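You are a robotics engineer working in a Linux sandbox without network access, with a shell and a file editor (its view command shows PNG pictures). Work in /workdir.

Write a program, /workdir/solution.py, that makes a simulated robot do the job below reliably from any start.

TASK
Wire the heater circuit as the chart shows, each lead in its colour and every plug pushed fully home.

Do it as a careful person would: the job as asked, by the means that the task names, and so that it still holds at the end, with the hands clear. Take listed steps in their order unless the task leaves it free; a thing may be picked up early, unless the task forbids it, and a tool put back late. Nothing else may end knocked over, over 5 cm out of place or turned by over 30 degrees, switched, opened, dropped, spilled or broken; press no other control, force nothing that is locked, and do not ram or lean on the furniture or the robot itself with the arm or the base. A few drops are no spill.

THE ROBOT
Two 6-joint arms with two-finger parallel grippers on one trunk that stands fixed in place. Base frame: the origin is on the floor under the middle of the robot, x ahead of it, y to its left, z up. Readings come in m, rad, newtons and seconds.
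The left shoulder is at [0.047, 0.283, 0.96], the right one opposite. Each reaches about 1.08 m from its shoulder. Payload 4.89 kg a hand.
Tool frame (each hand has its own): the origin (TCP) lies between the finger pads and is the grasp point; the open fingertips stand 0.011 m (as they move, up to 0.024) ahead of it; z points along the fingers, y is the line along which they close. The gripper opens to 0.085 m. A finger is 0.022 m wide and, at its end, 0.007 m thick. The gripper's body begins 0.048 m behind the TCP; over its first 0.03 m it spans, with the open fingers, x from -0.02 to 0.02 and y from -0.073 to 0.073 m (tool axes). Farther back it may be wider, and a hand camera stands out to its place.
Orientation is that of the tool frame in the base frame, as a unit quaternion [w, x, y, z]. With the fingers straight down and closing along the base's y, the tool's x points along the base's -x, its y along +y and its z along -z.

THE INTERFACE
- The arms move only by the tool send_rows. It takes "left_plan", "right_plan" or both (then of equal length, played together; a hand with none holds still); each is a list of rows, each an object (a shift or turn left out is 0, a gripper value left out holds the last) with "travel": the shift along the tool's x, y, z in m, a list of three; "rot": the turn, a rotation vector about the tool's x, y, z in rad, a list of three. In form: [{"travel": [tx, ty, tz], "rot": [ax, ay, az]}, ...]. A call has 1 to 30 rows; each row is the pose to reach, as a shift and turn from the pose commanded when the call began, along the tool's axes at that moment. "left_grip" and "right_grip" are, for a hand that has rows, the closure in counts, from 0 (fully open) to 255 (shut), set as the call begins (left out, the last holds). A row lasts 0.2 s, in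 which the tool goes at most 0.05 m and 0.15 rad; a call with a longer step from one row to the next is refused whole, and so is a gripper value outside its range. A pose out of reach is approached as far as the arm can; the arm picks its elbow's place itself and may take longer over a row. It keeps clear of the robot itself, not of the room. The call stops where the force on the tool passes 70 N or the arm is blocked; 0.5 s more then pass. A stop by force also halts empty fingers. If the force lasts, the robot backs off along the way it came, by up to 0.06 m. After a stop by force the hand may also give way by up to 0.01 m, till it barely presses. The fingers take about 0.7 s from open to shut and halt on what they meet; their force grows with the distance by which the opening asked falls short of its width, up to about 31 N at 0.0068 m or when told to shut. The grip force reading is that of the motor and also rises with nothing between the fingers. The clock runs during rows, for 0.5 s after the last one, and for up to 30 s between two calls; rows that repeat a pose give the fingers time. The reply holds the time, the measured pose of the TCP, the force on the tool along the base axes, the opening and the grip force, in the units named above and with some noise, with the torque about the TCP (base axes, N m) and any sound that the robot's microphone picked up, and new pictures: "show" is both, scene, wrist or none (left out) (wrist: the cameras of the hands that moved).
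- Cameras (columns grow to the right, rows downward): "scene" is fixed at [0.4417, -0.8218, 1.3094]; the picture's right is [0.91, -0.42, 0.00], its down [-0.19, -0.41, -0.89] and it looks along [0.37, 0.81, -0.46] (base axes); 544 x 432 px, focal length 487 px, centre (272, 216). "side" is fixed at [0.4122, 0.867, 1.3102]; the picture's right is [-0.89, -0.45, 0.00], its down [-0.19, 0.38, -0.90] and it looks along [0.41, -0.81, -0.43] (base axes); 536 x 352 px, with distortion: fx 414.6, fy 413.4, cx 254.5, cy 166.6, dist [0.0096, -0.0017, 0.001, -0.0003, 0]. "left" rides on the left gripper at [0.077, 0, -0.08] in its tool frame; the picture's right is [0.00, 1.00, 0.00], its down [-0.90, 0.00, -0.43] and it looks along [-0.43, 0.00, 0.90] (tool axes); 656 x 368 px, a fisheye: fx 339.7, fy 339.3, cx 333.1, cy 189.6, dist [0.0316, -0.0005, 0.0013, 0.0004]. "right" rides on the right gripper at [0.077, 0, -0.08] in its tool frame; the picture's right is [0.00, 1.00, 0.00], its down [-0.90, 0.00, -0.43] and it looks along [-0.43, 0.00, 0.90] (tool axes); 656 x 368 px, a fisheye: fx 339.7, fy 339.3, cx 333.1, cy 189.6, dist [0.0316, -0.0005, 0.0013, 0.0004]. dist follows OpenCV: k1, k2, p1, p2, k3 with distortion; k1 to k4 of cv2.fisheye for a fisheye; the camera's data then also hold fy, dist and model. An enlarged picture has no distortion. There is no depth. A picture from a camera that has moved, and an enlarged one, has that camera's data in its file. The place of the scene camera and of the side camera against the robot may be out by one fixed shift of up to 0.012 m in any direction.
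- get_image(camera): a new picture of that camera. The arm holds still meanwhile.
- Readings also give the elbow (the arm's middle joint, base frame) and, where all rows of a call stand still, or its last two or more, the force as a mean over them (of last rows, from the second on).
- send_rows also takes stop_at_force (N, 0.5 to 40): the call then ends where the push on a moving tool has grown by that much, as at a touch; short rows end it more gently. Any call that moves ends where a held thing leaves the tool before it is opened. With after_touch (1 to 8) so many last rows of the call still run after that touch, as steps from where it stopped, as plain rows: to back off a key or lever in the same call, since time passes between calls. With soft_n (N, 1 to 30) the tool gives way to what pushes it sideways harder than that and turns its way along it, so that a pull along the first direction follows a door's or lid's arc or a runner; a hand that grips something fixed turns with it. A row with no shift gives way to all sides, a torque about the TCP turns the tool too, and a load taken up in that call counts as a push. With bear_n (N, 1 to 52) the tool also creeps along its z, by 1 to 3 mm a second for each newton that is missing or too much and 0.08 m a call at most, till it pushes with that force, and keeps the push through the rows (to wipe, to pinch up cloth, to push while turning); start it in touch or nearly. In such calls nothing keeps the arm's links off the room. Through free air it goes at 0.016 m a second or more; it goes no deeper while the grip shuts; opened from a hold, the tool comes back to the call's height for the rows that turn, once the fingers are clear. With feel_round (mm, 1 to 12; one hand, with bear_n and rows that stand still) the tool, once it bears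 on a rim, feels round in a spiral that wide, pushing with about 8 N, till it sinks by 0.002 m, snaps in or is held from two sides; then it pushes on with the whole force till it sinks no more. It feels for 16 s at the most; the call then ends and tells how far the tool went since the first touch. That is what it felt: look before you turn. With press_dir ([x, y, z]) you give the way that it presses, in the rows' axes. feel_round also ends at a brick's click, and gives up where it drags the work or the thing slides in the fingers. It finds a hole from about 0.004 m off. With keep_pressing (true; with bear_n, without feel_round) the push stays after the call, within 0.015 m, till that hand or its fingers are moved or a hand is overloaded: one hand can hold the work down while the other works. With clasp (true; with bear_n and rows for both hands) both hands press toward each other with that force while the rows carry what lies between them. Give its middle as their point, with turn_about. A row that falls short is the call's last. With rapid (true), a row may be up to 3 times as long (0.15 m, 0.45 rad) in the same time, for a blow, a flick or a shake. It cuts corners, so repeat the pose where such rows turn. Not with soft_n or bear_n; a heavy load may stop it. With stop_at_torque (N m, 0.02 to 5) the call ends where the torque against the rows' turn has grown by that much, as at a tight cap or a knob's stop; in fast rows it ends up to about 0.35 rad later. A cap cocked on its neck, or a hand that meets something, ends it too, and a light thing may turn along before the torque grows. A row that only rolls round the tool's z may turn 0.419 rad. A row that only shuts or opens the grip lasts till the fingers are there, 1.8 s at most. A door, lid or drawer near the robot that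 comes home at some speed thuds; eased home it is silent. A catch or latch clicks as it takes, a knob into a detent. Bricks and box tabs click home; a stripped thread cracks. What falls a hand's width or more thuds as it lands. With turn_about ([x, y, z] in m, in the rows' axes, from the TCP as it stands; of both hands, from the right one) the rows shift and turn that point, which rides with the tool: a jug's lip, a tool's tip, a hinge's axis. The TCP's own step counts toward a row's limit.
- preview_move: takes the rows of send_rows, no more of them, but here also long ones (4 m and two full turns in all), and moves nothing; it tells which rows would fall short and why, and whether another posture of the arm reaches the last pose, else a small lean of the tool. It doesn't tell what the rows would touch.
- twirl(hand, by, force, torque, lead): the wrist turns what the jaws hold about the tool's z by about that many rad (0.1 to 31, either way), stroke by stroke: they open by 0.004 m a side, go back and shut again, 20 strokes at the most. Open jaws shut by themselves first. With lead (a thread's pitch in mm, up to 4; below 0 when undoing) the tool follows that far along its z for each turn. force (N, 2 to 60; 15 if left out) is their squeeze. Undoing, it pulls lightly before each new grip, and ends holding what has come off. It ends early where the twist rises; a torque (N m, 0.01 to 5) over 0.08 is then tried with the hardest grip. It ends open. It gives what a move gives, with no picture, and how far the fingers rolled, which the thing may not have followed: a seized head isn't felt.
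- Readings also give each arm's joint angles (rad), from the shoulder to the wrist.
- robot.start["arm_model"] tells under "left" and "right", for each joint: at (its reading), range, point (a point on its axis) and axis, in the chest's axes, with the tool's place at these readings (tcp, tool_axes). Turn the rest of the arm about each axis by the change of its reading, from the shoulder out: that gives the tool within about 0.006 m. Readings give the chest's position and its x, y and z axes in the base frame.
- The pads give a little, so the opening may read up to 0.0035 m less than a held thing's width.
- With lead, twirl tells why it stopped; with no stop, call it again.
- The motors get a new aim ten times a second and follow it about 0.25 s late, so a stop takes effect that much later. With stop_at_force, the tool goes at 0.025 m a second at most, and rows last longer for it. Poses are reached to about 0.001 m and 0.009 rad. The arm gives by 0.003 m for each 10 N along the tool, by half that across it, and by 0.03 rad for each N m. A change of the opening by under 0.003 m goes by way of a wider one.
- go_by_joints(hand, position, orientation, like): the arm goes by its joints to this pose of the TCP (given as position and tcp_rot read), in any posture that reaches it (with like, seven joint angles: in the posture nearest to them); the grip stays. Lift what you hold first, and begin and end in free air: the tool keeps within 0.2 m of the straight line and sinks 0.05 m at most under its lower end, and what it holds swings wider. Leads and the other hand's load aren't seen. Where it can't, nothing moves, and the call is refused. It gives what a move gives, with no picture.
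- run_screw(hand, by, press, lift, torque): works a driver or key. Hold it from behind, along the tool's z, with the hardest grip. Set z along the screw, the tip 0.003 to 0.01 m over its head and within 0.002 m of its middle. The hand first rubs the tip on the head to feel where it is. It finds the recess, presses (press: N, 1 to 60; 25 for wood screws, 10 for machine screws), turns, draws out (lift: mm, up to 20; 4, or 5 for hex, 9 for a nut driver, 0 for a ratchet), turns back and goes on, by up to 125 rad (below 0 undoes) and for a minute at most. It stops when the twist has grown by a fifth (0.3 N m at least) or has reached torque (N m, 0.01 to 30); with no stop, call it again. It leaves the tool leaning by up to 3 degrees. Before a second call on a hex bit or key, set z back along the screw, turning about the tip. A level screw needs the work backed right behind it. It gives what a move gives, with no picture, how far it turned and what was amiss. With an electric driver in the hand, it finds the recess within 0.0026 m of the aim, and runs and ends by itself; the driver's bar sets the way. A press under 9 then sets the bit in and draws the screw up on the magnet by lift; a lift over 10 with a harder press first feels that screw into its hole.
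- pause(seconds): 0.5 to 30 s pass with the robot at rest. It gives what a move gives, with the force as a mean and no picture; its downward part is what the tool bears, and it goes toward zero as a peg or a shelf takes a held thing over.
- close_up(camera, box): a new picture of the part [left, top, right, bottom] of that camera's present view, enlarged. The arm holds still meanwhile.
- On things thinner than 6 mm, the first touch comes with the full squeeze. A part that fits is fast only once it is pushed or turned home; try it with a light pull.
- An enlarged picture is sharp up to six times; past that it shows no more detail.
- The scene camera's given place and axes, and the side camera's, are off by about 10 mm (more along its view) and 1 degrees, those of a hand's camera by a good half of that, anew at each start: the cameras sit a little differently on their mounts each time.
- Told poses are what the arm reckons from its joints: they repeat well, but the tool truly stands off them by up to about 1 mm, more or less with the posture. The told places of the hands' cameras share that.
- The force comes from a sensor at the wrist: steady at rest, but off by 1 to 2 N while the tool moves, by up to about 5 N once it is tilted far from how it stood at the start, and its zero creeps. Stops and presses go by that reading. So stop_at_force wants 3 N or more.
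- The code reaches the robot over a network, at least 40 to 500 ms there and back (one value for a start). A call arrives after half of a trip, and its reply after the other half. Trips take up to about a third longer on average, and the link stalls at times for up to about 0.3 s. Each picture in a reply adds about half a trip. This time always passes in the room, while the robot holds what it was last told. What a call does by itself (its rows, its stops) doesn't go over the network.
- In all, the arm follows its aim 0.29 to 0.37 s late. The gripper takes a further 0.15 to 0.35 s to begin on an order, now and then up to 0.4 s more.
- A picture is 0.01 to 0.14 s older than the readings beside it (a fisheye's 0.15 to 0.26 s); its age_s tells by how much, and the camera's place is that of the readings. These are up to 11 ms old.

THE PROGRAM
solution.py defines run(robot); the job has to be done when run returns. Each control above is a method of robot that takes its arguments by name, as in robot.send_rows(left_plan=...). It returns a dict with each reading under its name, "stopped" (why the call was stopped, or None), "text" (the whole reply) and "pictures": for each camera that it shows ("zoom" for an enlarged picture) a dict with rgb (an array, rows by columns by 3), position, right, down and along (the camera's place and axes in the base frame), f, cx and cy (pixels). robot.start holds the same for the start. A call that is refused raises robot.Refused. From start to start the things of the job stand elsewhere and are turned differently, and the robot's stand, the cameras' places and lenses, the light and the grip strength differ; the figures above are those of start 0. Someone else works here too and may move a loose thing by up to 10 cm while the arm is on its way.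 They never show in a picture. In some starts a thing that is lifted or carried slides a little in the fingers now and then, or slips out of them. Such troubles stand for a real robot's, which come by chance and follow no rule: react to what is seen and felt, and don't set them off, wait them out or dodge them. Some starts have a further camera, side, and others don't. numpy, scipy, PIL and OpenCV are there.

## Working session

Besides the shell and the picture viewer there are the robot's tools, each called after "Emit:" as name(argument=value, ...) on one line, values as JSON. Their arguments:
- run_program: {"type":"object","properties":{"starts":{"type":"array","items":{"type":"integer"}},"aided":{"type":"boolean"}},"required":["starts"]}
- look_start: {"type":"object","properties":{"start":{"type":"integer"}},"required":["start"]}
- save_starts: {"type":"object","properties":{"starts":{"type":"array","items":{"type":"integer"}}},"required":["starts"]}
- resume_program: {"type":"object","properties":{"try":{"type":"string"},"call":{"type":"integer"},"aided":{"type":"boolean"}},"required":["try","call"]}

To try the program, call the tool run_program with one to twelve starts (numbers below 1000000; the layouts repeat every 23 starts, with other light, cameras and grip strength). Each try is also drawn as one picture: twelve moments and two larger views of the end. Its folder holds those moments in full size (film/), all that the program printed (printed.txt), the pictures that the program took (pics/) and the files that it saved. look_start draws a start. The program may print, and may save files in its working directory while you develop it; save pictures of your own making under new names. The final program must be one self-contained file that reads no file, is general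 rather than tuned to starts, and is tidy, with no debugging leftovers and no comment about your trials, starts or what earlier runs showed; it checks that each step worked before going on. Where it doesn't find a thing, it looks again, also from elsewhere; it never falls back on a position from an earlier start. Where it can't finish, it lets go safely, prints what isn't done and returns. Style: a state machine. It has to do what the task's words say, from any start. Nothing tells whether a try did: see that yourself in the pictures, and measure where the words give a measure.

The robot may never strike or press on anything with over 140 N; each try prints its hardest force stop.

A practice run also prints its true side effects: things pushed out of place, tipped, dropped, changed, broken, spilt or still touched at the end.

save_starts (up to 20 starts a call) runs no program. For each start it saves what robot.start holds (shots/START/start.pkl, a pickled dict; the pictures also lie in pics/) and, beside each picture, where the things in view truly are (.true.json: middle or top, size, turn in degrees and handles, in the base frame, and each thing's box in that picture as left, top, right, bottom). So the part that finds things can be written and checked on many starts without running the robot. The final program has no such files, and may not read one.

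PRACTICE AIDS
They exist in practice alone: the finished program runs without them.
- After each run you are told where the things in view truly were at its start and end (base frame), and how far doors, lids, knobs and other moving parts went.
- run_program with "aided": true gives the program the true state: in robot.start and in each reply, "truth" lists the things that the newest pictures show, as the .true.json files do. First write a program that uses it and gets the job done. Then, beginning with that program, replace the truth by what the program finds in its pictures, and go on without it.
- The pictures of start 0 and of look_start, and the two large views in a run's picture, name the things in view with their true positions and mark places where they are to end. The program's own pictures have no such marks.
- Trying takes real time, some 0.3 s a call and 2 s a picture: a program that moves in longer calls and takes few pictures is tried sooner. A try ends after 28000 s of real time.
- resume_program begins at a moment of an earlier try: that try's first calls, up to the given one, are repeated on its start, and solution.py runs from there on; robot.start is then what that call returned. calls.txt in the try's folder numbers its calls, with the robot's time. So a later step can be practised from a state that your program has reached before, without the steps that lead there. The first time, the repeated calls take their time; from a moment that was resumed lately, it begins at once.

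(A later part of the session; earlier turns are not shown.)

```bash
cd /workdir && ls && wc -l src/*.py && cat src/60_plan.py
```

```text
dev
lg.sh
mk.sh
mkres.py
montage.py
pics
runs
shots
show.py
solution.py
src
start0
sv.py
tr.sh
view
   45 src/00_head.py
  107 src/10_geometry.py
  190 src/20_sockets.py
  314 src/30_survey.py
  141 src/35_fit.py
   33 src/40_gripper.py
  140 src/50_arms.py
  350 src/60_plan.py
  364 src/70_job.py
 1684 total
# ---------------------------------------------------------------- choosing the next plug

LEANS, CABLE_LEAN = (0.26, 0.35, 0.2, 0.43), 0.05
CARRY_HEIGHT = 0.09
STAND_OFF = PIN_TIP + 0.014
# A lead that hangs from a level plug has its other end so far behind that plug, so far to the
# side of its curl, and so much further down than its cable is long.
HANG_BACK, HANG_ASIDE, HANG_EXTRA = 0.085, 0.022, 0.035
# How far the loop of a wired lead reaches out from the panels, and the radius of its corners.
LOOP_DEPTH, LOOP_RADIUS = 0.135, 0.04
# The cost of a lead wired with a turn too many: it coils up near the panel and may get under a plug.
TWIST = 26


@dataclass
class Grip:
    """How a plug sits in the fingers: its middle in the tool frame, and the lean that levels it."""
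    offset: np.ndarray
    lean: float

    @classmethod
    def of(cls, plug, pose):
        place, axes = pose
        return cls((plug.middle - place) @ axes, math.asin(axes[:, 2] @ heading(plug.yaw)) - plug.pitch)

    def pose(self, middle, yaw):
        """The tool's pose that puts the plug's middle there, level and pointing that way."""
        axes = hand_axes(yaw, self.lean)
        return middle - axes @ self.offset, axes


@dataclass
class Move:
    """A plug, the hand that takes it with this yaw and lean, and its way to a socket.

    The route holds the plug's places and yaws. landing is where its other end is to be laid.
    A move with no socket is a tug: its plug stands for the piece of cable that is pulled.
    """
    plug: Plug
    hand: Hand
    yaw: float
    lean: float
    route: list
    may_snag: bool
    socket: int = None
    landing: np.ndarray = None


def grasp_pose(plug, lean, bench):
    """The fingers across the barrel, their tips as low as the bench allows."""
    axes, spot = hand_axes(plug.yaw, lean), plug.at(GRIP_AT)
    floor = max(bench, spot[2] - 0.008)
    return spot - (floor + tip_depth(lean) - spot[2]) / math.cos(lean) * axes[:, 2], axes


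def swept_distance(points, pose):
    """How far points are from the space that the gripper sweeps on its way down to a pose."""
    below = points[:, None] - np.arange(0, 0.065, 0.005)[:, None] * UP
    return box_distance((below - pose[0]) @ pose[1], GRIPPER_BOXES).min(1, initial=np.inf)


def plug_clearance(plug, pose):
    return (swept_distance(plug.body, pose) - BODY_RADII).min()


def case_clearance(row, pose):
    return row.clearance(pose[0] + GRIPPER_POINTS @ pose[1].T).min()


def wrist_yaws(yaw):
    """The ways round to a heading that the wrist has room for."""
    return [way for way in (yaw, yaw - math.copysign(math.tau, yaw)) if abs(way) < 3.6]


def under_loops(row, points, pairs):
    """How surely points lie within the loops of leads that join these pairs of sockets."""
    local, share = row.local(points), np.zeros(points.shape[:-1])
    for pair in pairs:
        ends = row.local(row.places[list(pair)])[:, 1]
        out = np.stack([-local[..., 0] - LOOP_DEPTH, np.abs(local[..., 1] - ends.mean()) - np.ptp(ends) / 2])
        share = np.maximum(share, ramp(np.hypot(*np.maximum(out + LOOP_RADIUS, 0)) - LOOP_RADIUS, 0.018, 0.0))
    return share


class Planner:
    """Weighs the plugs of a survey against each other. setbacks are the moves that went wrong."""

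    def __init__(self, survey, hands, setbacks):
        self.survey, self.row, self.hands, self.setbacks = survey, survey.row, hands, setbacks
        self.plugs = survey.plugs
        self.loose = [p for p in self.plugs if p.socket is None]
        self.taken = {p.socket: p for p in self.plugs if p.socket is not None}
        self.loops = [pair for _, *pair in CHART if all(k in self.taken for k in pair)]

    def targets(self, plug):
        """The sockets that a plug may go to, each with the one for its lead's other end."""
        pairs = [(a, b) for colour, a, b in CHART if colour == plug.colour]
        pairs += [(b, a) for a, b in pairs]
        if plug.mate and plug.mate.socket is not None:
            return [(a, b) for a, b in pairs if b == plug.mate.socket and a not in self.taken]
        pairs = [pair for pair in pairs if all(self.taken.get(k, plug) is plug for k in pair)]
        rivals = [p for p in self.loose if p.colour == plug.colour and p not in plug.lead]
        if len(pairs) > 2 and rivals:
            leftmost = np.mean([p.middle[1] for p in rivals]) < np.mean([p.middle[1] for p in plug.lead])
            pairs = pairs[0::2] if leftmost else pairs[1::2]
        return pairs

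    def blocked(self, plug, pose, wired):
        """Whether the cases or these wired plugs keep the tool from a pose, or the plug from rising."""
        close = [p for p in wired if p is not plug and np.linalg.norm(p.middle - plug.middle) < 0.13]
        return case_clearance(self.row, pose) < 0.003 or any(
            plug_clearance(p, pose) < 0.002 or plan_distance(plug.body, p.body).min() < 0.012 for p in close)

    def covering(self, plug, more=()):
        """How surely a plug would catch on the loops of the wired leads, or on some more, when it is lifted."""
        barrel, pin = under_loops(self.row, plug.at(np.array([[GRIP_AT], [PIN_TIP]])), [*self.loops, *more])
        return max(barrel, 0.5 * pin)

    def pinned(self, plug):
        """Whether a cable or another plug lies across a loose plug's pin, and would be lifted with it."""
        things = np.concatenate([p.cable for p in self.plugs] + [p.body for p in self.plugs if p is not plug])
        return plug.socket is None and plan_distance(plug.body[BODY_STATIONS > BARREL_FRONT], things).min() < 0.009

    def hindrance(self, plug, pose):
        """What it costs to take a plug with the tool at this pose, for all that is in the way."""
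        if self.blocked(plug, pose, self.taken.values()):
            return math.inf
        cost = 16 * self.covering(plug) * plug.free
        for other in self.plugs:
            cable = other.cable[plan_distance(other.cable, plug.middle[None]) < 0.12]
            cost += min(ramp(swept_distance(cable, pose), 0.005, 0.001).sum() * 0.6, 6)
            if other is not plug:
                cost += 16 * ramp(plug_clearance(other, pose), 0.002, -0.003)
        return cost

    def regret(self, plug):
        """What it costs to try again where it went wrong before, or where a plug is in doubt."""
        return 6 * sum(move.plug.near(plug) for move in self.setbacks) + 10 * ramp(plug.score, 0.5, 0.3)

    def unrest(self, spots, lead):
        """How bad each spot is for a loose plug to lie on till it is picked up."""
        cost = 10 * ramp(self.row.clearance(spots), 0.11, 0.05) + 6 * under_loops(self.row, spots, self.loops) \
            + 12 * ramp(self.survey.value(self.survey.margin, spots), 0.06, 0.015)
        for other in self.plugs:
            if other not in lead:
                wired = other.socket is not None
                cost += 7 * ramp(plan_distance(spots, other.body), 0.075 if wired else 0.06, 0.02)
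                cost += (4 if wired else 2) * ramp(plan_distance(spots, other.cable), 0.05, 0.01)
        for move in self.setbacks:
            if move.landing is not None:
                cost += 4 * ramp(plan_distance(spots, move.landing[None]), 0.07, 0.02)
        return cost

    def shut_in(self, plug, lead):
        """How surely a plug can no longer be taken once another lead is wired."""
        pair = self.targets(next(iter(lead)))[0]
        wired = [*self.taken.values(), *(seated(self.row, k) for k in pair)]
        if all(self.blocked(plug, grasp_pose(plug, lean, self.row.bench), wired) for lean in LEANS):
            return 1.0
        return self.covering(plug, [pair])

    def burials(self):
        """For each plug of a free lead, the least that it costs to wire that lead next.

        The cost is for the plugs that come to lie shut in by the leads wired before their own.
        """
        leads = list({frozenset(p.lead) for p in self.loose if p.free and self.targets(p)})
        shut = {(lead, other): [self.shut_in(p, other) for p in lead] for lead, other in itertools.permutations(leads, 2)}
        least = {}
        for order in itertools.permutations(leads):
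            shares = [np.max([shut[lead, other] for other in order[:k]], 0) for k, lead in enumerate(order) if k]
            cost = sum(20 * share.min() + 3 * share.max() for share in shares)
            for plug in order[0] if order else ():
                least[plug] = min(cost, least.get(plug, cost))
        return least

    def landings(self, plug, pair):
        """Where the other end may lie, with the cost; None leaves it where it is.

        A lead keeps its curl: its other end lies best on that side, and its socket should too.
        """
        mate, row, length = plug.mate, self.row, CABLE_LENGTH[plug.colour]
        if plug.gap > HOME_GAP or mate and mate.socket is not None:
            return [(0.0, None)]
        here, there = row.local(row.places[list(pair)])[:, 1]
        reach = np.arange(0.12, length - 0.039, 0.02)
        x, y = np.meshgrid(np.arange(-0.19, -0.119, 0.0175), np.r_[reach, -reach])
        spots = row.place(x, here + y, 0.0)
        costs = 3 + self.unrest(spots.reshape(-1, 3), plug.lead).reshape(x.shape) \
            + TWIST * (plug.curl * (there - here) < 0) + 7 * (plug.curl * y < 0) \
            + 10 * np.abs(np.abs(y) - 0.7 * length) + 10 * np.abs(x + 0.145) \
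            + 8 * ramp(-np.sign(row.places[pair[1], 1]) * spots[..., 1], 0.05, 0.14)
        options = [(line.min(), places[line.argmin()]) for line, places in zip(costs, spots)]
        if mate and plug.free:
            span = plan_distance(row.place(np.array([-0.04, -0.09]), here, 0.0), mate.middle[None])
            if span.min() > 0.08 and span.max() < length - 0.045:
                crossed = ramp(plug.curl * (row.local(mate.middle)[1] - here), 0.03, 0.0)
                options.append((self.unrest(mate.middle[None], plug.lead)[0] + 6 * self.covering(mate)
                                + TWIST * crossed, None))
        return options

    def twist(self, plug, yaw, pair):
        """What it costs to turn a plug from this yaw of the wrist while its mate is not lifted."""
        if not plug.mate or plug.socket is not None:
            return 0.0
        wanted = math.copysign(math.pi, pair[1] - pair[0])
        jams = sum(move.plug.socket in pair and move.plug.gap > HOME_GAP for move in self.setbacks)
        return TWIST * (1 + jams) * (abs(plug.bend + yaw - plug.mate.yaw - wanted) > math.pi)

    def route(self, plug, yaw, socket, landing):
        """The plug's places and yaws from where it is to just before a socket.

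        A wired or pinned plug is first drawn back. With a landing, the whole lead is lifted over the
        free bench, pointing along the row; its lower end is set on that spot and laid over by an arc.
        """
        row = self.row
        x, y, _ = row.local(plug.middle)
        goal, swing = row.local(row.places[socket])[1], yaw - row.yaw
        way = []
        if plug.socket is not None:
            x = -STAND_OFF
            way.append((x, y, SOCKET_HEIGHT, swing))
        elif self.pinned(plug):
            x, y, _ = row.local(plug.at(-0.03))
            way.append((x, y, BARREL_RADIUS + 0.002, swing))
        lane = -0.06 - 0.013 * abs(swing)
        way += [(x, y, CARRY_HEIGHT, swing), (min(x, lane), y, CARRY_HEIGHT, swing)]
        if landing is None:
            way.append(((min(x, lane) + lane) / 2, (y + goal) / 2, CARRY_HEIGHT, swing / 2))
        else:
            lane, spot, _ = row.local(landing)
            side, drop = np.sign(goal - spot), CABLE_LENGTH[plug.colour] + HANG_EXTRA
            lane += side * plug.curl * HANG_ASIDE
            tip, along = spot - side * PIN_TIP, side * math.pi / 2
            over = tip + side * HANG_BACK
            rise = np.median([y, row.local(plug.lead[-1].middle)[1] + side * HANG_BACK, over])
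            way += [((x + lane) / 2 - 0.01, y, 0.115, (swing + along) / 2), (lane, y, 0.14, along),
                    (lane, rise, drop + 0.055, along), (lane, over, drop + 0.055, along), (lane, over, drop, along)]
            way += [(lane, tip + side * radius * math.sin(angle), radius * math.cos(angle), along)
                    for angle, radius in ((0.62, drop + 0.003), (0.98, drop - 0.012))]
        way += [(-0.06, goal, CARRY_HEIGHT, 0), (-STAND_OFF, goal, SOCKET_HEIGHT + 0.012, 0),
                (-STAND_OFF, goal, SOCKET_HEIGHT, 0)]
        if plug.gap > HOME_GAP:
            del way[1:]
        return [(row.place(x, y, height), row.yaw + swing) for x, y, height, swing in way]

    def passable(self, hand, grip, route):
        """Whether the arm gets along a route, clear of the cases."""
        between = (grip.pose(start + share * (end - start), first + share * (last - first))
                   for (start, first), (end, last) in zip(route, route[1:]) for share in (0.25, 0.5, 0.75, 1))
        return all(hand.arm.reaches(grip.pose(middle, yaw)[0], yaw, grip.lean)
                   for middle, yaw in sorted(route, key=lambda point: -point[0][2])) \
            and all(case_clearance(self.row, pose) > 0.004 for pose in between)

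    def way_to(self, plug, pair, most):
        """The cheapest way to bring a plug to the first socket of a pair, with its cost."""
        row, socket = self.row, pair[0]
        poses = {lean: grasp_pose(plug, lean, row.bench) for lean in LEANS}
        hindrances = {lean: self.hindrance(plug, pose) + 3 * abs(lean - LEANS[0]) for lean, pose in poses.items()}
        hands = sorted(self.hands, key=lambda h: -SIDE[h.name] * (plug.middle[1] + row.places[socket, 1]))
        grasps = [(hand, lean, yaw) for lean in LEANS if hindrances[lean] < most
                  for hand in hands for yaw in wrist_yaws(plug.yaw)
                  if hand.arm.reaches(poses[lean][0], yaw, lean)
                  and hand.arm.reaches(Grip.of(plug, poses[lean]).pose(row.places[socket], row.yaw)[0], row.yaw, lean)]
        lying = np.concatenate([part for p in plug.lead for part in (p.body, p.cable)])
        may_snag = self.pinned(plug) or under_loops(row, lying[lying[:, 2] < row.bench + 0.015], self.loops).any()
        options = [(cost + hindrances[lean] + (landing is None) * self.twist(plug, yaw, pair), landing, hand, lean, yaw)
                   for cost, landing in self.landings(plug, pair) for hand, lean, yaw in grasps]
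        for cost, landing, hand, lean, yaw in sorted(options, key=lambda option: option[0]):
            route = self.route(plug, yaw, socket, landing)
            if self.passable(hand, Grip.of(plug, poses[lean]), route):
                return cost, Move(plug, hand, yaw, lean, route, may_snag, socket, landing)
        return math.inf, None

    def best_move(self, most):
        """Finishes a lead before it starts another, and lays a lead anew only if it must.

        most is the hindrance that a grasp may have.
        """
        options, burials = [], self.burials()
        for plug in self.plugs:
            cost = self.regret(plug)
            if plug.gap > HOME_GAP:
                options.append((cost, plug, (plug.socket, None)))
                continue
            for pair in self.targets(plug):
                if plug.free:
                    way = abs(plug.middle[1] - self.row.places[pair[0], 1])
                    options.append((cost + 14 + burials[plug] + 4 * way, plug, pair))
                else:
                    options.append((cost + (plug.socket is not None) * (13 + 3 * (pair[0] != plug.socket)), plug, pair))
        least, best = math.inf, None
        for cost, plug, pair in sorted(options, key=lambda option: option[0]):
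            if cost < least:
                extra, move = self.way_to(plug, pair, most)
                if cost + extra < least:
                    least, best = cost + extra, move
        return best

    def slack(self, plug, spots, used=0.0):
        """What it costs to bring a lead to these spots, held so far from a plug, if its mate is wired."""
        if not plug.mate or plug.mate.socket is None:
            return np.zeros(len(spots))
        span = plan_distance(spots, plug.mate.at(SLEEVE_END)[None]) + used
        return 30 * ramp(span - CABLE_LENGTH[plug.colour], -0.07, -0.02)

    def best_tug(self, most):
        """Draws a plug that cannot be taken out into the open by its cable, if that costs less than most."""
        ways = np.array([heading(yaw) for yaw in np.arange(0, math.tau, math.tau / 12)])
        shifts = np.concatenate([0.05 * ways, 0.08 * ways, 0.11 * ways])
        options = []
        for plug in self.loose:
            tried = sum(move.socket is None and move.plug.colour == plug.colour for move in self.setbacks)
            unrest = self.unrest(plug.middle + shifts, plug.lead) + 10 * ramp(plug.score, 0.5, 0.3) + 5 * tried
            for k in range(4, len(plug.cable) - 2, 3):
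                way = unit((plug.cable[k - 2] - plug.cable[k + 2]) * [1, 1, 0])
                piece = Plug(plug.colour, plug.cable[k] - GRIP_AT * way, math.atan2(way[1], way[0]))
                place, axes = grasp_pose(piece, CABLE_LEAN, self.row.bench)
                margins = self.survey.value(self.survey.margin, np.vstack([piece.middle, piece.middle + shifts]))
                edge = 12 * ramp(margins[0], 0.01, 0.0) + 12 * ramp(margins[1:], 0.02, 0.0)
                costs = unrest + edge + self.slack(plug, piece.middle + shifts, k * STRIDE) + 3 * unit(shifts) @ way \
                    + 25 * k * STRIDE + self.regret(piece) + 2 * self.hindrance(piece, (place, axes))
                for cost, shift in sorted(zip(costs, shifts), key=lambda option: option[0])[:3]:
                    cost += sum(self.hindrance(replace(piece, middle=piece.middle + step), (place + step, axes))
                                for step in (shift / 2, shift)) / 2
                    options.append((cost, piece, shift, Grip.of(piece, (place, axes))))
        for cost, piece, shift, grip in sorted(options, key=lambda option: option[0]):
            hand = self.hands[int(piece.middle[1] < 0)]
            for yaw in wrist_yaws(piece.yaw) if cost < most else ():
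                route = [(piece.middle + step, yaw) for step in (0.01 * UP, 0.01 * UP + shift, 0.003 * UP + shift)]
                if self.passable(hand, grip, route):
                    return Move(piece, hand, yaw, CABLE_LEAN, route, may_snag=True)
        return None

    def next_move(self, pressed):
        """The best free grasp; if there is none and it is pressed, a tug or a hindered grasp."""
        move = self.best_move(14)
        if move or not pressed:
            return move
        return self.best_tug(30) or self.best_move(30) or self.best_tug(math.inf)

    def resting_place(self, move, near):
        """A free spot on the bench for the plug that a move has in the fingers."""
        plug = move.plug
        x, y = np.meshgrid(np.arange(-0.19, -0.099, 0.015), self.row.local(near)[1] + np.arange(-0.1, 0.101, 0.02))
        spots = self.row.place(x.ravel(), y.ravel(), 0.0)
        lead = [p for p in self.plugs if p.near(plug) or p is plug.mate]
        costs = self.unrest(spots, lead) + self.slack(plug, spots) + 20 * plan_distance(spots, near[None])
        mate = plug.lead[-1].middle if move.landing is None else move.landing
        return spots[(costs + 7 * ramp(plan_distance(spots, mate[None]), 0.08, 0.02)).argmin()]
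```

```bash
cd /workdir && cat src/70_job.py
```

```text
# ---------------------------------------------------------------- the job

# Survey poses of the left hand (x, y, z, lean); the right hand's are their mirror images.
INNER, MIDDLE, OUTER = (0.62, 0.11, 1.015, 0.17), (0.757, 0.26, 1.02, 0.0), (0.62, 0.42, 1.015, 0.17)
# Shifts of those poses, for looking again from elsewhere.
OUTLOOKS = ((0.0, 0.0, 0.0), (-0.05, 0.03, 0.03), (0.03, -0.03, 0.05), (-0.09, 0.0, 0.08))
# Calibration views of a socket: yaw, tilt downward, roll and distance of the camera.
CALIBRATION_VIEWS = ((0, 0.8, 0, 0.24), (-0.45, 0.9, -0.5, 0.24), (-0.45, 0.6, 0.5, 0.22), (0, 0.45, 0, 0.2),
                     (0.45, 0.6, -0.5, 0.22), (0.45, 0.9, 0.5, 0.24), (0, 0.7, 0, 0.17))
# The doubt about a plug's pose (see fit_plug): on the bench, in a socket, and in the fingers
# as it was taken, after a slide, and after its tip has touched the panel.
LYING, SEATED = (0.005, 0.004, 0.001, 0.08, 0.03), (0.004, 0.0005, 0.0002, 0.02, 0.015)
HELD, SLID = (0.002, 0.0012, 0.0007, 0.015, 0.04), (0.006, 0.0012, 0.005, 0.015, 0.22)
TOUCHED = (0.0005, 0.0012, 0.004, 0.015, 0.15)
CRUISE_HEIGHT, HOVER_HEIGHT = 0.22, 0.06
PIN_LENGTH = PIN_TIP - BARREL_FRONT
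ARM_STIFFNESS, HOME_FORCE, SNAG_FORCE = 3300.0, 20.0, 15.0
MOST_ROUNDS, MOST_MISSES = 40, 3


def survey_pose(hand, pose, outlook=0):
    x, y, z, lean = pose
    return np.array([x, SIDE[hand.name] * y, z]) + OUTLOOKS[outlook], hand_axes(0, lean)


def fly(paths, **options):
    """Moves hands briskly through the free air above the instruments; True if nothing stopped them."""
    return play({hand: hand.rows(path, 0.09, 0.27) for hand, path in paths.items()}, rapid=True, **options)


class Job:
    """The state machine. Each state is a method that returns the next state.

    calibrate -> look_round -> inspect -> choose -> approach -> grasp -> carry -> align -> insert
    -> release -> withdraw -> look_round, till choose finds all plugs home and leads to finish. A step
    that fails leads to put_back or set_down if a plug is in the fingers, then to let_go and release.
    """

    def __init__(self, robot):
        self.hands = [Hand(robot, name) for name in HANDS]
        self.row = self.survey = self.planner = None
        self.sockets = {}       # hand -> the sockets' places as that hand sees them
        self.wired = {}         # socket -> the gap between its plug and the panel
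        self.plugs = []
        self.joined = []        # the pairs of plugs known to be the ends of one lead
        self.setbacks = []
        self.reseats = np.zeros(len(SOCKETS), int)
        self.way_back = []
        self.move = self.grip = self.hole = self.trouble = None
        self.outlook = self.rounds = self.misses = 0
        self.touched = False

    # ---- steps that the states share

    def above(self, place):
        return np.array([place[0], place[1], max(place[2], self.row.bench + CRUISE_HEIGHT)])

    def visit(self, hand, path, **options):
        """Flies one hand along a path while the other makes way."""
        other = self.hands[hand is self.hands[0]]
        return fly({hand: path, other: [survey_pose(other, OUTER)]}, **options)

    def sweep(self):
        """Pictures of the whole bench, three from each hand."""
        views = {hand: [] for hand in self.hands}
        stations = [(INNER, OUTER), (MIDDLE, MIDDLE), (OUTER, INNER)]
        if self.move and self.move.hand.name == "left":
            stations = stations[1:] + stations[:1]
        for poses in stations:
            fly({hand: [survey_pose(hand, pose, self.outlook)] for hand, pose in zip(self.hands, poses)}, opening=WIDE)
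            for hand in self.hands:
                views[hand].append(hide_fingers(hand.look()))
        return views

    def elsewhere(self, state, trouble):
        """Goes back to a state that looks, this time from other places, while there are any."""
        self.outlook += 1
        if self.outlook < len(OUTLOOKS):
            return state
        self.trouble = trouble
        return self.finish

    def measure_gap(self, socket):
        """How far a socket's plug stands off its panel, from a close view; None if it has no plug."""
        row, hand = self.row, self.hands[int(self.row.places[socket, 1] < 0)]
        place = self.sockets[hand][socket]
        for side in (0.0, 0.3, -0.3):
            self.visit(hand, [hand.pose_to_see(place - 0.01 * row.inward, heading(row.yaw + side, -0.95), 0.26)])
            view = hand.look(np.array([place + 0.014 * UP, place - 0.045 * row.inward]))
            hole, score = fit_socket(view, row, place, plugged=True)
            home = replace(seated(row, socket), middle=hole - BARREL_FRONT * row.inward)
            plug = fit_plug(view, row, home, SEATED)
            if score > 0.55 and plug.score > 0.95:
                return (home.middle - plug.middle) @ row.inward
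            if fit_socket(view, row, place)[1] > 0.6:
                break
        return None

    def tip_at(self, depth):
        """The pose that puts the pin's tip so deep into its socket."""
        return self.grip.pose(self.hole + (depth - PIN_TIP) * self.row.inward, self.row.yaw)

    def push(self, free, *depths):
        """Aims the pin's tip at these depths in turn. Returns the force against it and its true depth."""
        hand = self.move.hand
        hand.go(*map(self.tip_at, depths), step=0.003)
        tip = hand.pose[0] + hand.pose[1] @ self.grip.offset + PIN_TIP * self.row.inward
        return (free - hand.force) @ self.row.inward, (tip - self.hole) @ self.row.inward

    def holding(self):
        """Whether the opening matches what the move is to hold."""
        radius = CABLE_RADIUS if self.move.socket is None else BARREL_RADIUS
        return -0.003 < self.move.hand.opening - 2 * radius < 0.002

    # ---- states

    def calibrate(self):
        views = self.sweep()
        discs = {hand: [d for view in views[hand] for d in find_discs(view, heading(0))] for hand in self.hands}
        places = find_row(sum(discs.values(), []))
        if places is None:
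            return self.elsewhere(self.calibrate, "the sockets were not found")
        yaw = Row(places).yaw
        for hand, socket in zip(self.hands[::-1], (6, 2)):
            for turned, tilt, roll, distance in CALIBRATION_VIEWS:
                fly({hand: [hand.pose_to_see(places[socket], heading(yaw + turned, -tilt), distance, roll)]})
                discs[hand] += find_discs(hand.look(), heading(yaw))
            fly({hand: [survey_pose(hand, OUTER)]}, rest=0)
            named = name_discs(discs[hand], places, 0.025)
            sightings = np.bincount([k for k, _ in named], minlength=len(SOCKETS))
            if np.any(sightings[SIDE[hand.name] * places[:, 1] > 0] < 3):
                return self.elsewhere(self.calibrate, "a camera did not see its sockets")
            hand.camera_error, places, miss = calibrate(named, places)
            if miss > 0.0006:
                return self.elsewhere(self.calibrate, "a camera could not be calibrated")
            hand.white = hand.white * np.median([unit(disc.white) for _, disc in named], 0)
            self.sockets[hand] = places
        left, right = (self.sockets[hand] for hand in self.hands)
        self.row = Row(np.vstack([left[:5], right[5:]]))
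        self.outlook = 0
        return self.look_round

    def look_round(self):
        self.rounds += 1
        if self.trouble or self.rounds > MOST_ROUNDS:
            self.trouble = self.trouble or "too many attempts failed"
            return self.finish
        self.survey = Survey(self.row, sum(self.sweep().values(), []))
        return self.inspect

    def inspect(self):
        """Looks closely at the sockets last worked on or in doubt, and at all once all are wired."""
        sockets = range(len(SOCKETS))
        worked = (self.move.socket, self.move.plug.socket) if self.move else ()
        due = [k for k in sockets if k in worked or self.survey.holds(k) != (k in self.wired)]
        if len({*due, *self.wired}) == len(SOCKETS):
            due = sockets
        for socket in due:
            self.wired[socket] = self.measure_gap(socket)
            if self.wired[socket] is None:
                del self.wired[socket]
        return self.choose

    def choose(self):
        self.survey.find_leads(self.wired, self.joined)
        self.plugs = self.survey.plugs
        self.joined = [p.lead for p in self.plugs if p.mate]
        if not self.undone():
            return self.finish
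        self.planner = Planner(self.survey, self.hands, self.setbacks)
        self.move = self.planner.next_move(pressed=self.outlook > 0)
        if self.move is None:
            return self.elsewhere(self.look_round, "no plug can be taken")
        if self.move.plug.socket is not None:
            self.setbacks.append(self.move)
        self.outlook = self.misses = 0
        self.touched = False
        return self.approach

    def approach(self):
        """Hovers over the plug and, if it is loose, measures where it lies now."""
        move, hand = self.move, self.move.hand
        place, axes = grasp_pose(move.plug, move.lean, self.row.bench)
        halfway = (hand.aim[0] + self.above(place)) / 2, hand_axes(move.yaw / 2, move.lean)
        if not (self.visit(hand, [halfway, (self.above(place), axes)], opening=NARROW, rest=0)
                and hand.go((place + HOVER_HEIGHT * UP, axes), rest=1)):
            return self.let_go
        if move.plug.socket is not None:
            shift = (self.sockets[hand] - self.row.places)[move.plug.socket]
            move.plug = replace(move.plug, middle=move.plug.middle + shift)
            move.route = [(middle + shift, yaw) for middle, yaw in move.route]
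        elif move.socket is not None:
            plug = fit_plug(hand.look(), self.row, move.plug, LYING)
            if plug.score < 0.8:
                return self.let_go
            move.yaw += plug.yaw - move.plug.yaw
            move.plug = plug
        return self.grasp

    def grasp(self):
        """Feels its way down to the bench, or goes down beside a wired plug, and shuts the fingers."""
        move, hand = self.move, self.move.hand
        place, axes = grasp_pose(move.plug, move.lean, self.row.bench)
        feel = 0.005 * (move.plug.socket is None)
        heights = np.r_[0.035, 0.025, 0.015:0.004:-0.003, 0.0045:-feel - 0.001:-0.0015]
        touched = not hand.go(*((place + height * UP, axes) for height in heights), rest=0, stop_at_force=4)
        if hand.pose[0][2] > place[2] + 0.0065:
            return self.let_go
        hand.go((hand.pose[0] + 0.0005 * UP if touched else place, axes), opening=SHUT, rest=2)
        if not self.holding():
            return self.let_go
        self.grip = Grip.of(move.plug, hand.pose)
        self.grip.offset[1] = 0.0
        return self.carry

    def carry(self):
        """Follows the route; a lead that may snag is lifted slowly, and only against a light pull.

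        A plug that was not home is pushed in again once; if that didn't help, it is laid down.
        """
        move, hand = self.move, self.move.hand
        poses = [self.grip.pose(middle, yaw) for middle, yaw in move.route]
        rows = [hand.aim] + hand.rows(poses[:1], 0.005 if move.plug.socket is not None else 0.02)
        rows += hand.rows(poses[1:], 0.03, start=poses[0])
        heights = np.array([place[2] for place, _ in rows])
        top = np.flatnonzero(heights > heights.max() - 0.001)[-1] if move.may_snag else 1
        lifted = not move.may_snag or play({hand: rows[1:top + 1]}, rest=0, stop_at_force=SNAG_FORCE)
        arrived = lifted and play({hand: rows[top:]})
        if move.socket is None or not self.holding():
            return self.let_go
        if arrived:
            reseat = move.plug.gap > HOME_GAP
            self.reseats[move.socket] += reseat
            return self.set_down if reseat and self.reseats[move.socket] % 2 == 0 else self.align
        passed = np.argmin([np.linalg.norm(place - hand.pose[0]) + 0.1 * np.linalg.norm(axes - hand.pose[1])
                            for place, axes in rows])
        self.way_back = rows[:max(passed, 1)][::-1]
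        return self.put_back

    def align(self):
        """Measures the plug in the fingers and its socket in one picture."""
        move, hand, row = self.move, self.move.hand, self.row
        place, axes = hand.pose
        guess = Plug(move.plug.colour, place + axes @ self.grip.offset, row.yaw)
        socket = self.sockets[hand][move.socket]
        view = hand.look(np.array([guess.at(SLEEVE_END - 0.008), socket + 0.013 * UP]))
        plug = fit_plug(view, row, guess, TOUCHED if self.touched else HELD, held=True)
        slid = fit_plug(view, row, guess, SLID, held=True)
        if slid.score > plug.score + 0.05:
            plug = slid
        hole, score = fit_socket(view, row, socket)
        self.hole = hole if score > 0.5 else socket
        grip = Grip.of(plug, view.tool)
        home = grip.pose(self.hole - BARREL_FRONT * row.inward, row.yaw)
        if plug.score < 0.35 or grip.lean > 0.6 or case_clearance(row, home) < 0.002:
            return self.set_down
        self.grip = grip
        return self.insert

    def insert(self):
        """Enters the socket in short stages, then pushes till the plug stands firm at full depth."""
        hand = self.move.hand
        free = hand.force
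        force, depth = self.push(free, -0.005, 0.005)
        if force < 8:
            force, depth = self.push(free, 0.011)
        if force < 8:
            aim = PIN_LENGTH + 0.001
            for _ in range(3):
                aim += (HOME_FORCE - force) / ARM_STIFFNESS
                force, depth = self.push(free, aim)
                if force > HOME_FORCE - 5:
                    break
        if not self.holding():
            return self.let_go
        if depth > PIN_LENGTH - 0.004:
            hand.go((hand.pose[0] + 0.0006 * self.row.inward, hand.pose[1]), rest=0)
            if self.move.plug.mate:
                self.joined.append((seated(self.row, self.move.socket), self.move.plug.mate))
            return self.release
        self.touched = abs(depth) < 0.006
        if self.touched:
            self.grip.offset -= depth * self.row.inward @ hand.pose[1]
        self.push(free, PIN_TIP - STAND_OFF)
        self.misses += 1
        return self.align if self.misses < MOST_MISSES else self.set_down

    def put_back(self):
        """Takes a plug whose lead has snagged back along the way it came."""
        self.move.hand.go(*self.way_back, rest=0, stop_at_force=8)
        return self.let_go

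    def set_down(self):
        """Lays the plug in the fingers on a free spot of the bench."""
        hand = self.move.hand
        place, axes = hand.aim
        offset = axes @ self.grip.offset
        spot = self.planner.resting_place(self.move, place + offset) - offset
        height = max(place[2], spot[2] + CARRY_HEIGHT)
        hand.go((np.r_[place[:2], height], axes), (np.r_[spot[:2], height], axes), (spot + 0.04 * UP, axes),
                rest=0, stop_at_force=SNAG_FORCE)
        hand.go((np.r_[hand.aim[0][:2], spot[2]], axes), step=0.002, rest=0, stop_at_force=5)
        return self.let_go

    def let_go(self):
        self.setbacks.append(self.move)
        return self.release

    def release(self):
        hand = self.move.hand
        hand.go(hand.aim, opening=NARROW, rest=0)
        self.grip = None
        return self.withdraw

    def withdraw(self):
        """Draws the fingers up and off the panel along their length; gives way to a cable that clings to them."""
        move, hand, row = self.move, self.move.hand, self.row
        axes = hand.aim[1]
        way = UP + row.inward * max(axes[:, 2] @ row.inward, 0) / axes[2, 2]
        for _ in range(7):
            place = hand.aim[0]
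            goal = place + (self.above(place + 0.02 * UP) - place)[2] * way
            if hand.go((goal, axes), step=0.01, rest=0, stop_at_force=10):
                break
            pull = math.atan2(hand.force[1], hand.force[0])
            hand.go((hand.aim[0] + 0.015 * heading(pull), axes), step=0.005, rest=0, stop_at_force=10)
        else:
            self.trouble = "a cable is caught on the fingers"
            return self.report
        yaw = move.yaw + wrap(math.atan2(-axes[0, 1], axes[1, 1]) - move.yaw)
        if 2.5 < abs(yaw) < 4:
            fly({hand: [(hand.aim[0], hand_axes(yaw / 2, move.lean))]}, rest=0)
        return self.look_round

    def finish(self):
        fly({hand: [survey_pose(hand, OUTER)] for hand in self.hands}, opening=WIDE)
        return self.report

    def report(self):
        undone = self.undone()
        print(f"Not done ({self.trouble}): {'; '.join(undone)}" if undone else "Done: all ten plugs are home.")

    def undone(self):
        """The leads of the chart that were not seen to join their sockets with both plugs home."""
        joined = {(p.socket, p.mate.socket) for p in self.plugs if p.mate and max(p.gap, p.mate.gap) <= HOME_GAP}
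        return [f"the {colour} lead from {SOCKETS[a][0]} to {SOCKETS[b][0]}"
                for colour, a, b in CHART if (a, b) not in joined]

    def refused(self, refusal):
        """The state to go on with after a refused call: put down what is held, then end."""
        first, self.trouble = self.trouble is None, f"a call was refused: {refusal}"
        if not first:
            return self.report
        return self.set_down if self.grip else self.release if self.move else self.finish


def run(robot):
    job = Job(robot)
    state = job.calibrate
    while state:
        try:
            state = state()
        except robot.Refused as refusal:
            state = job.refused(refusal)
```

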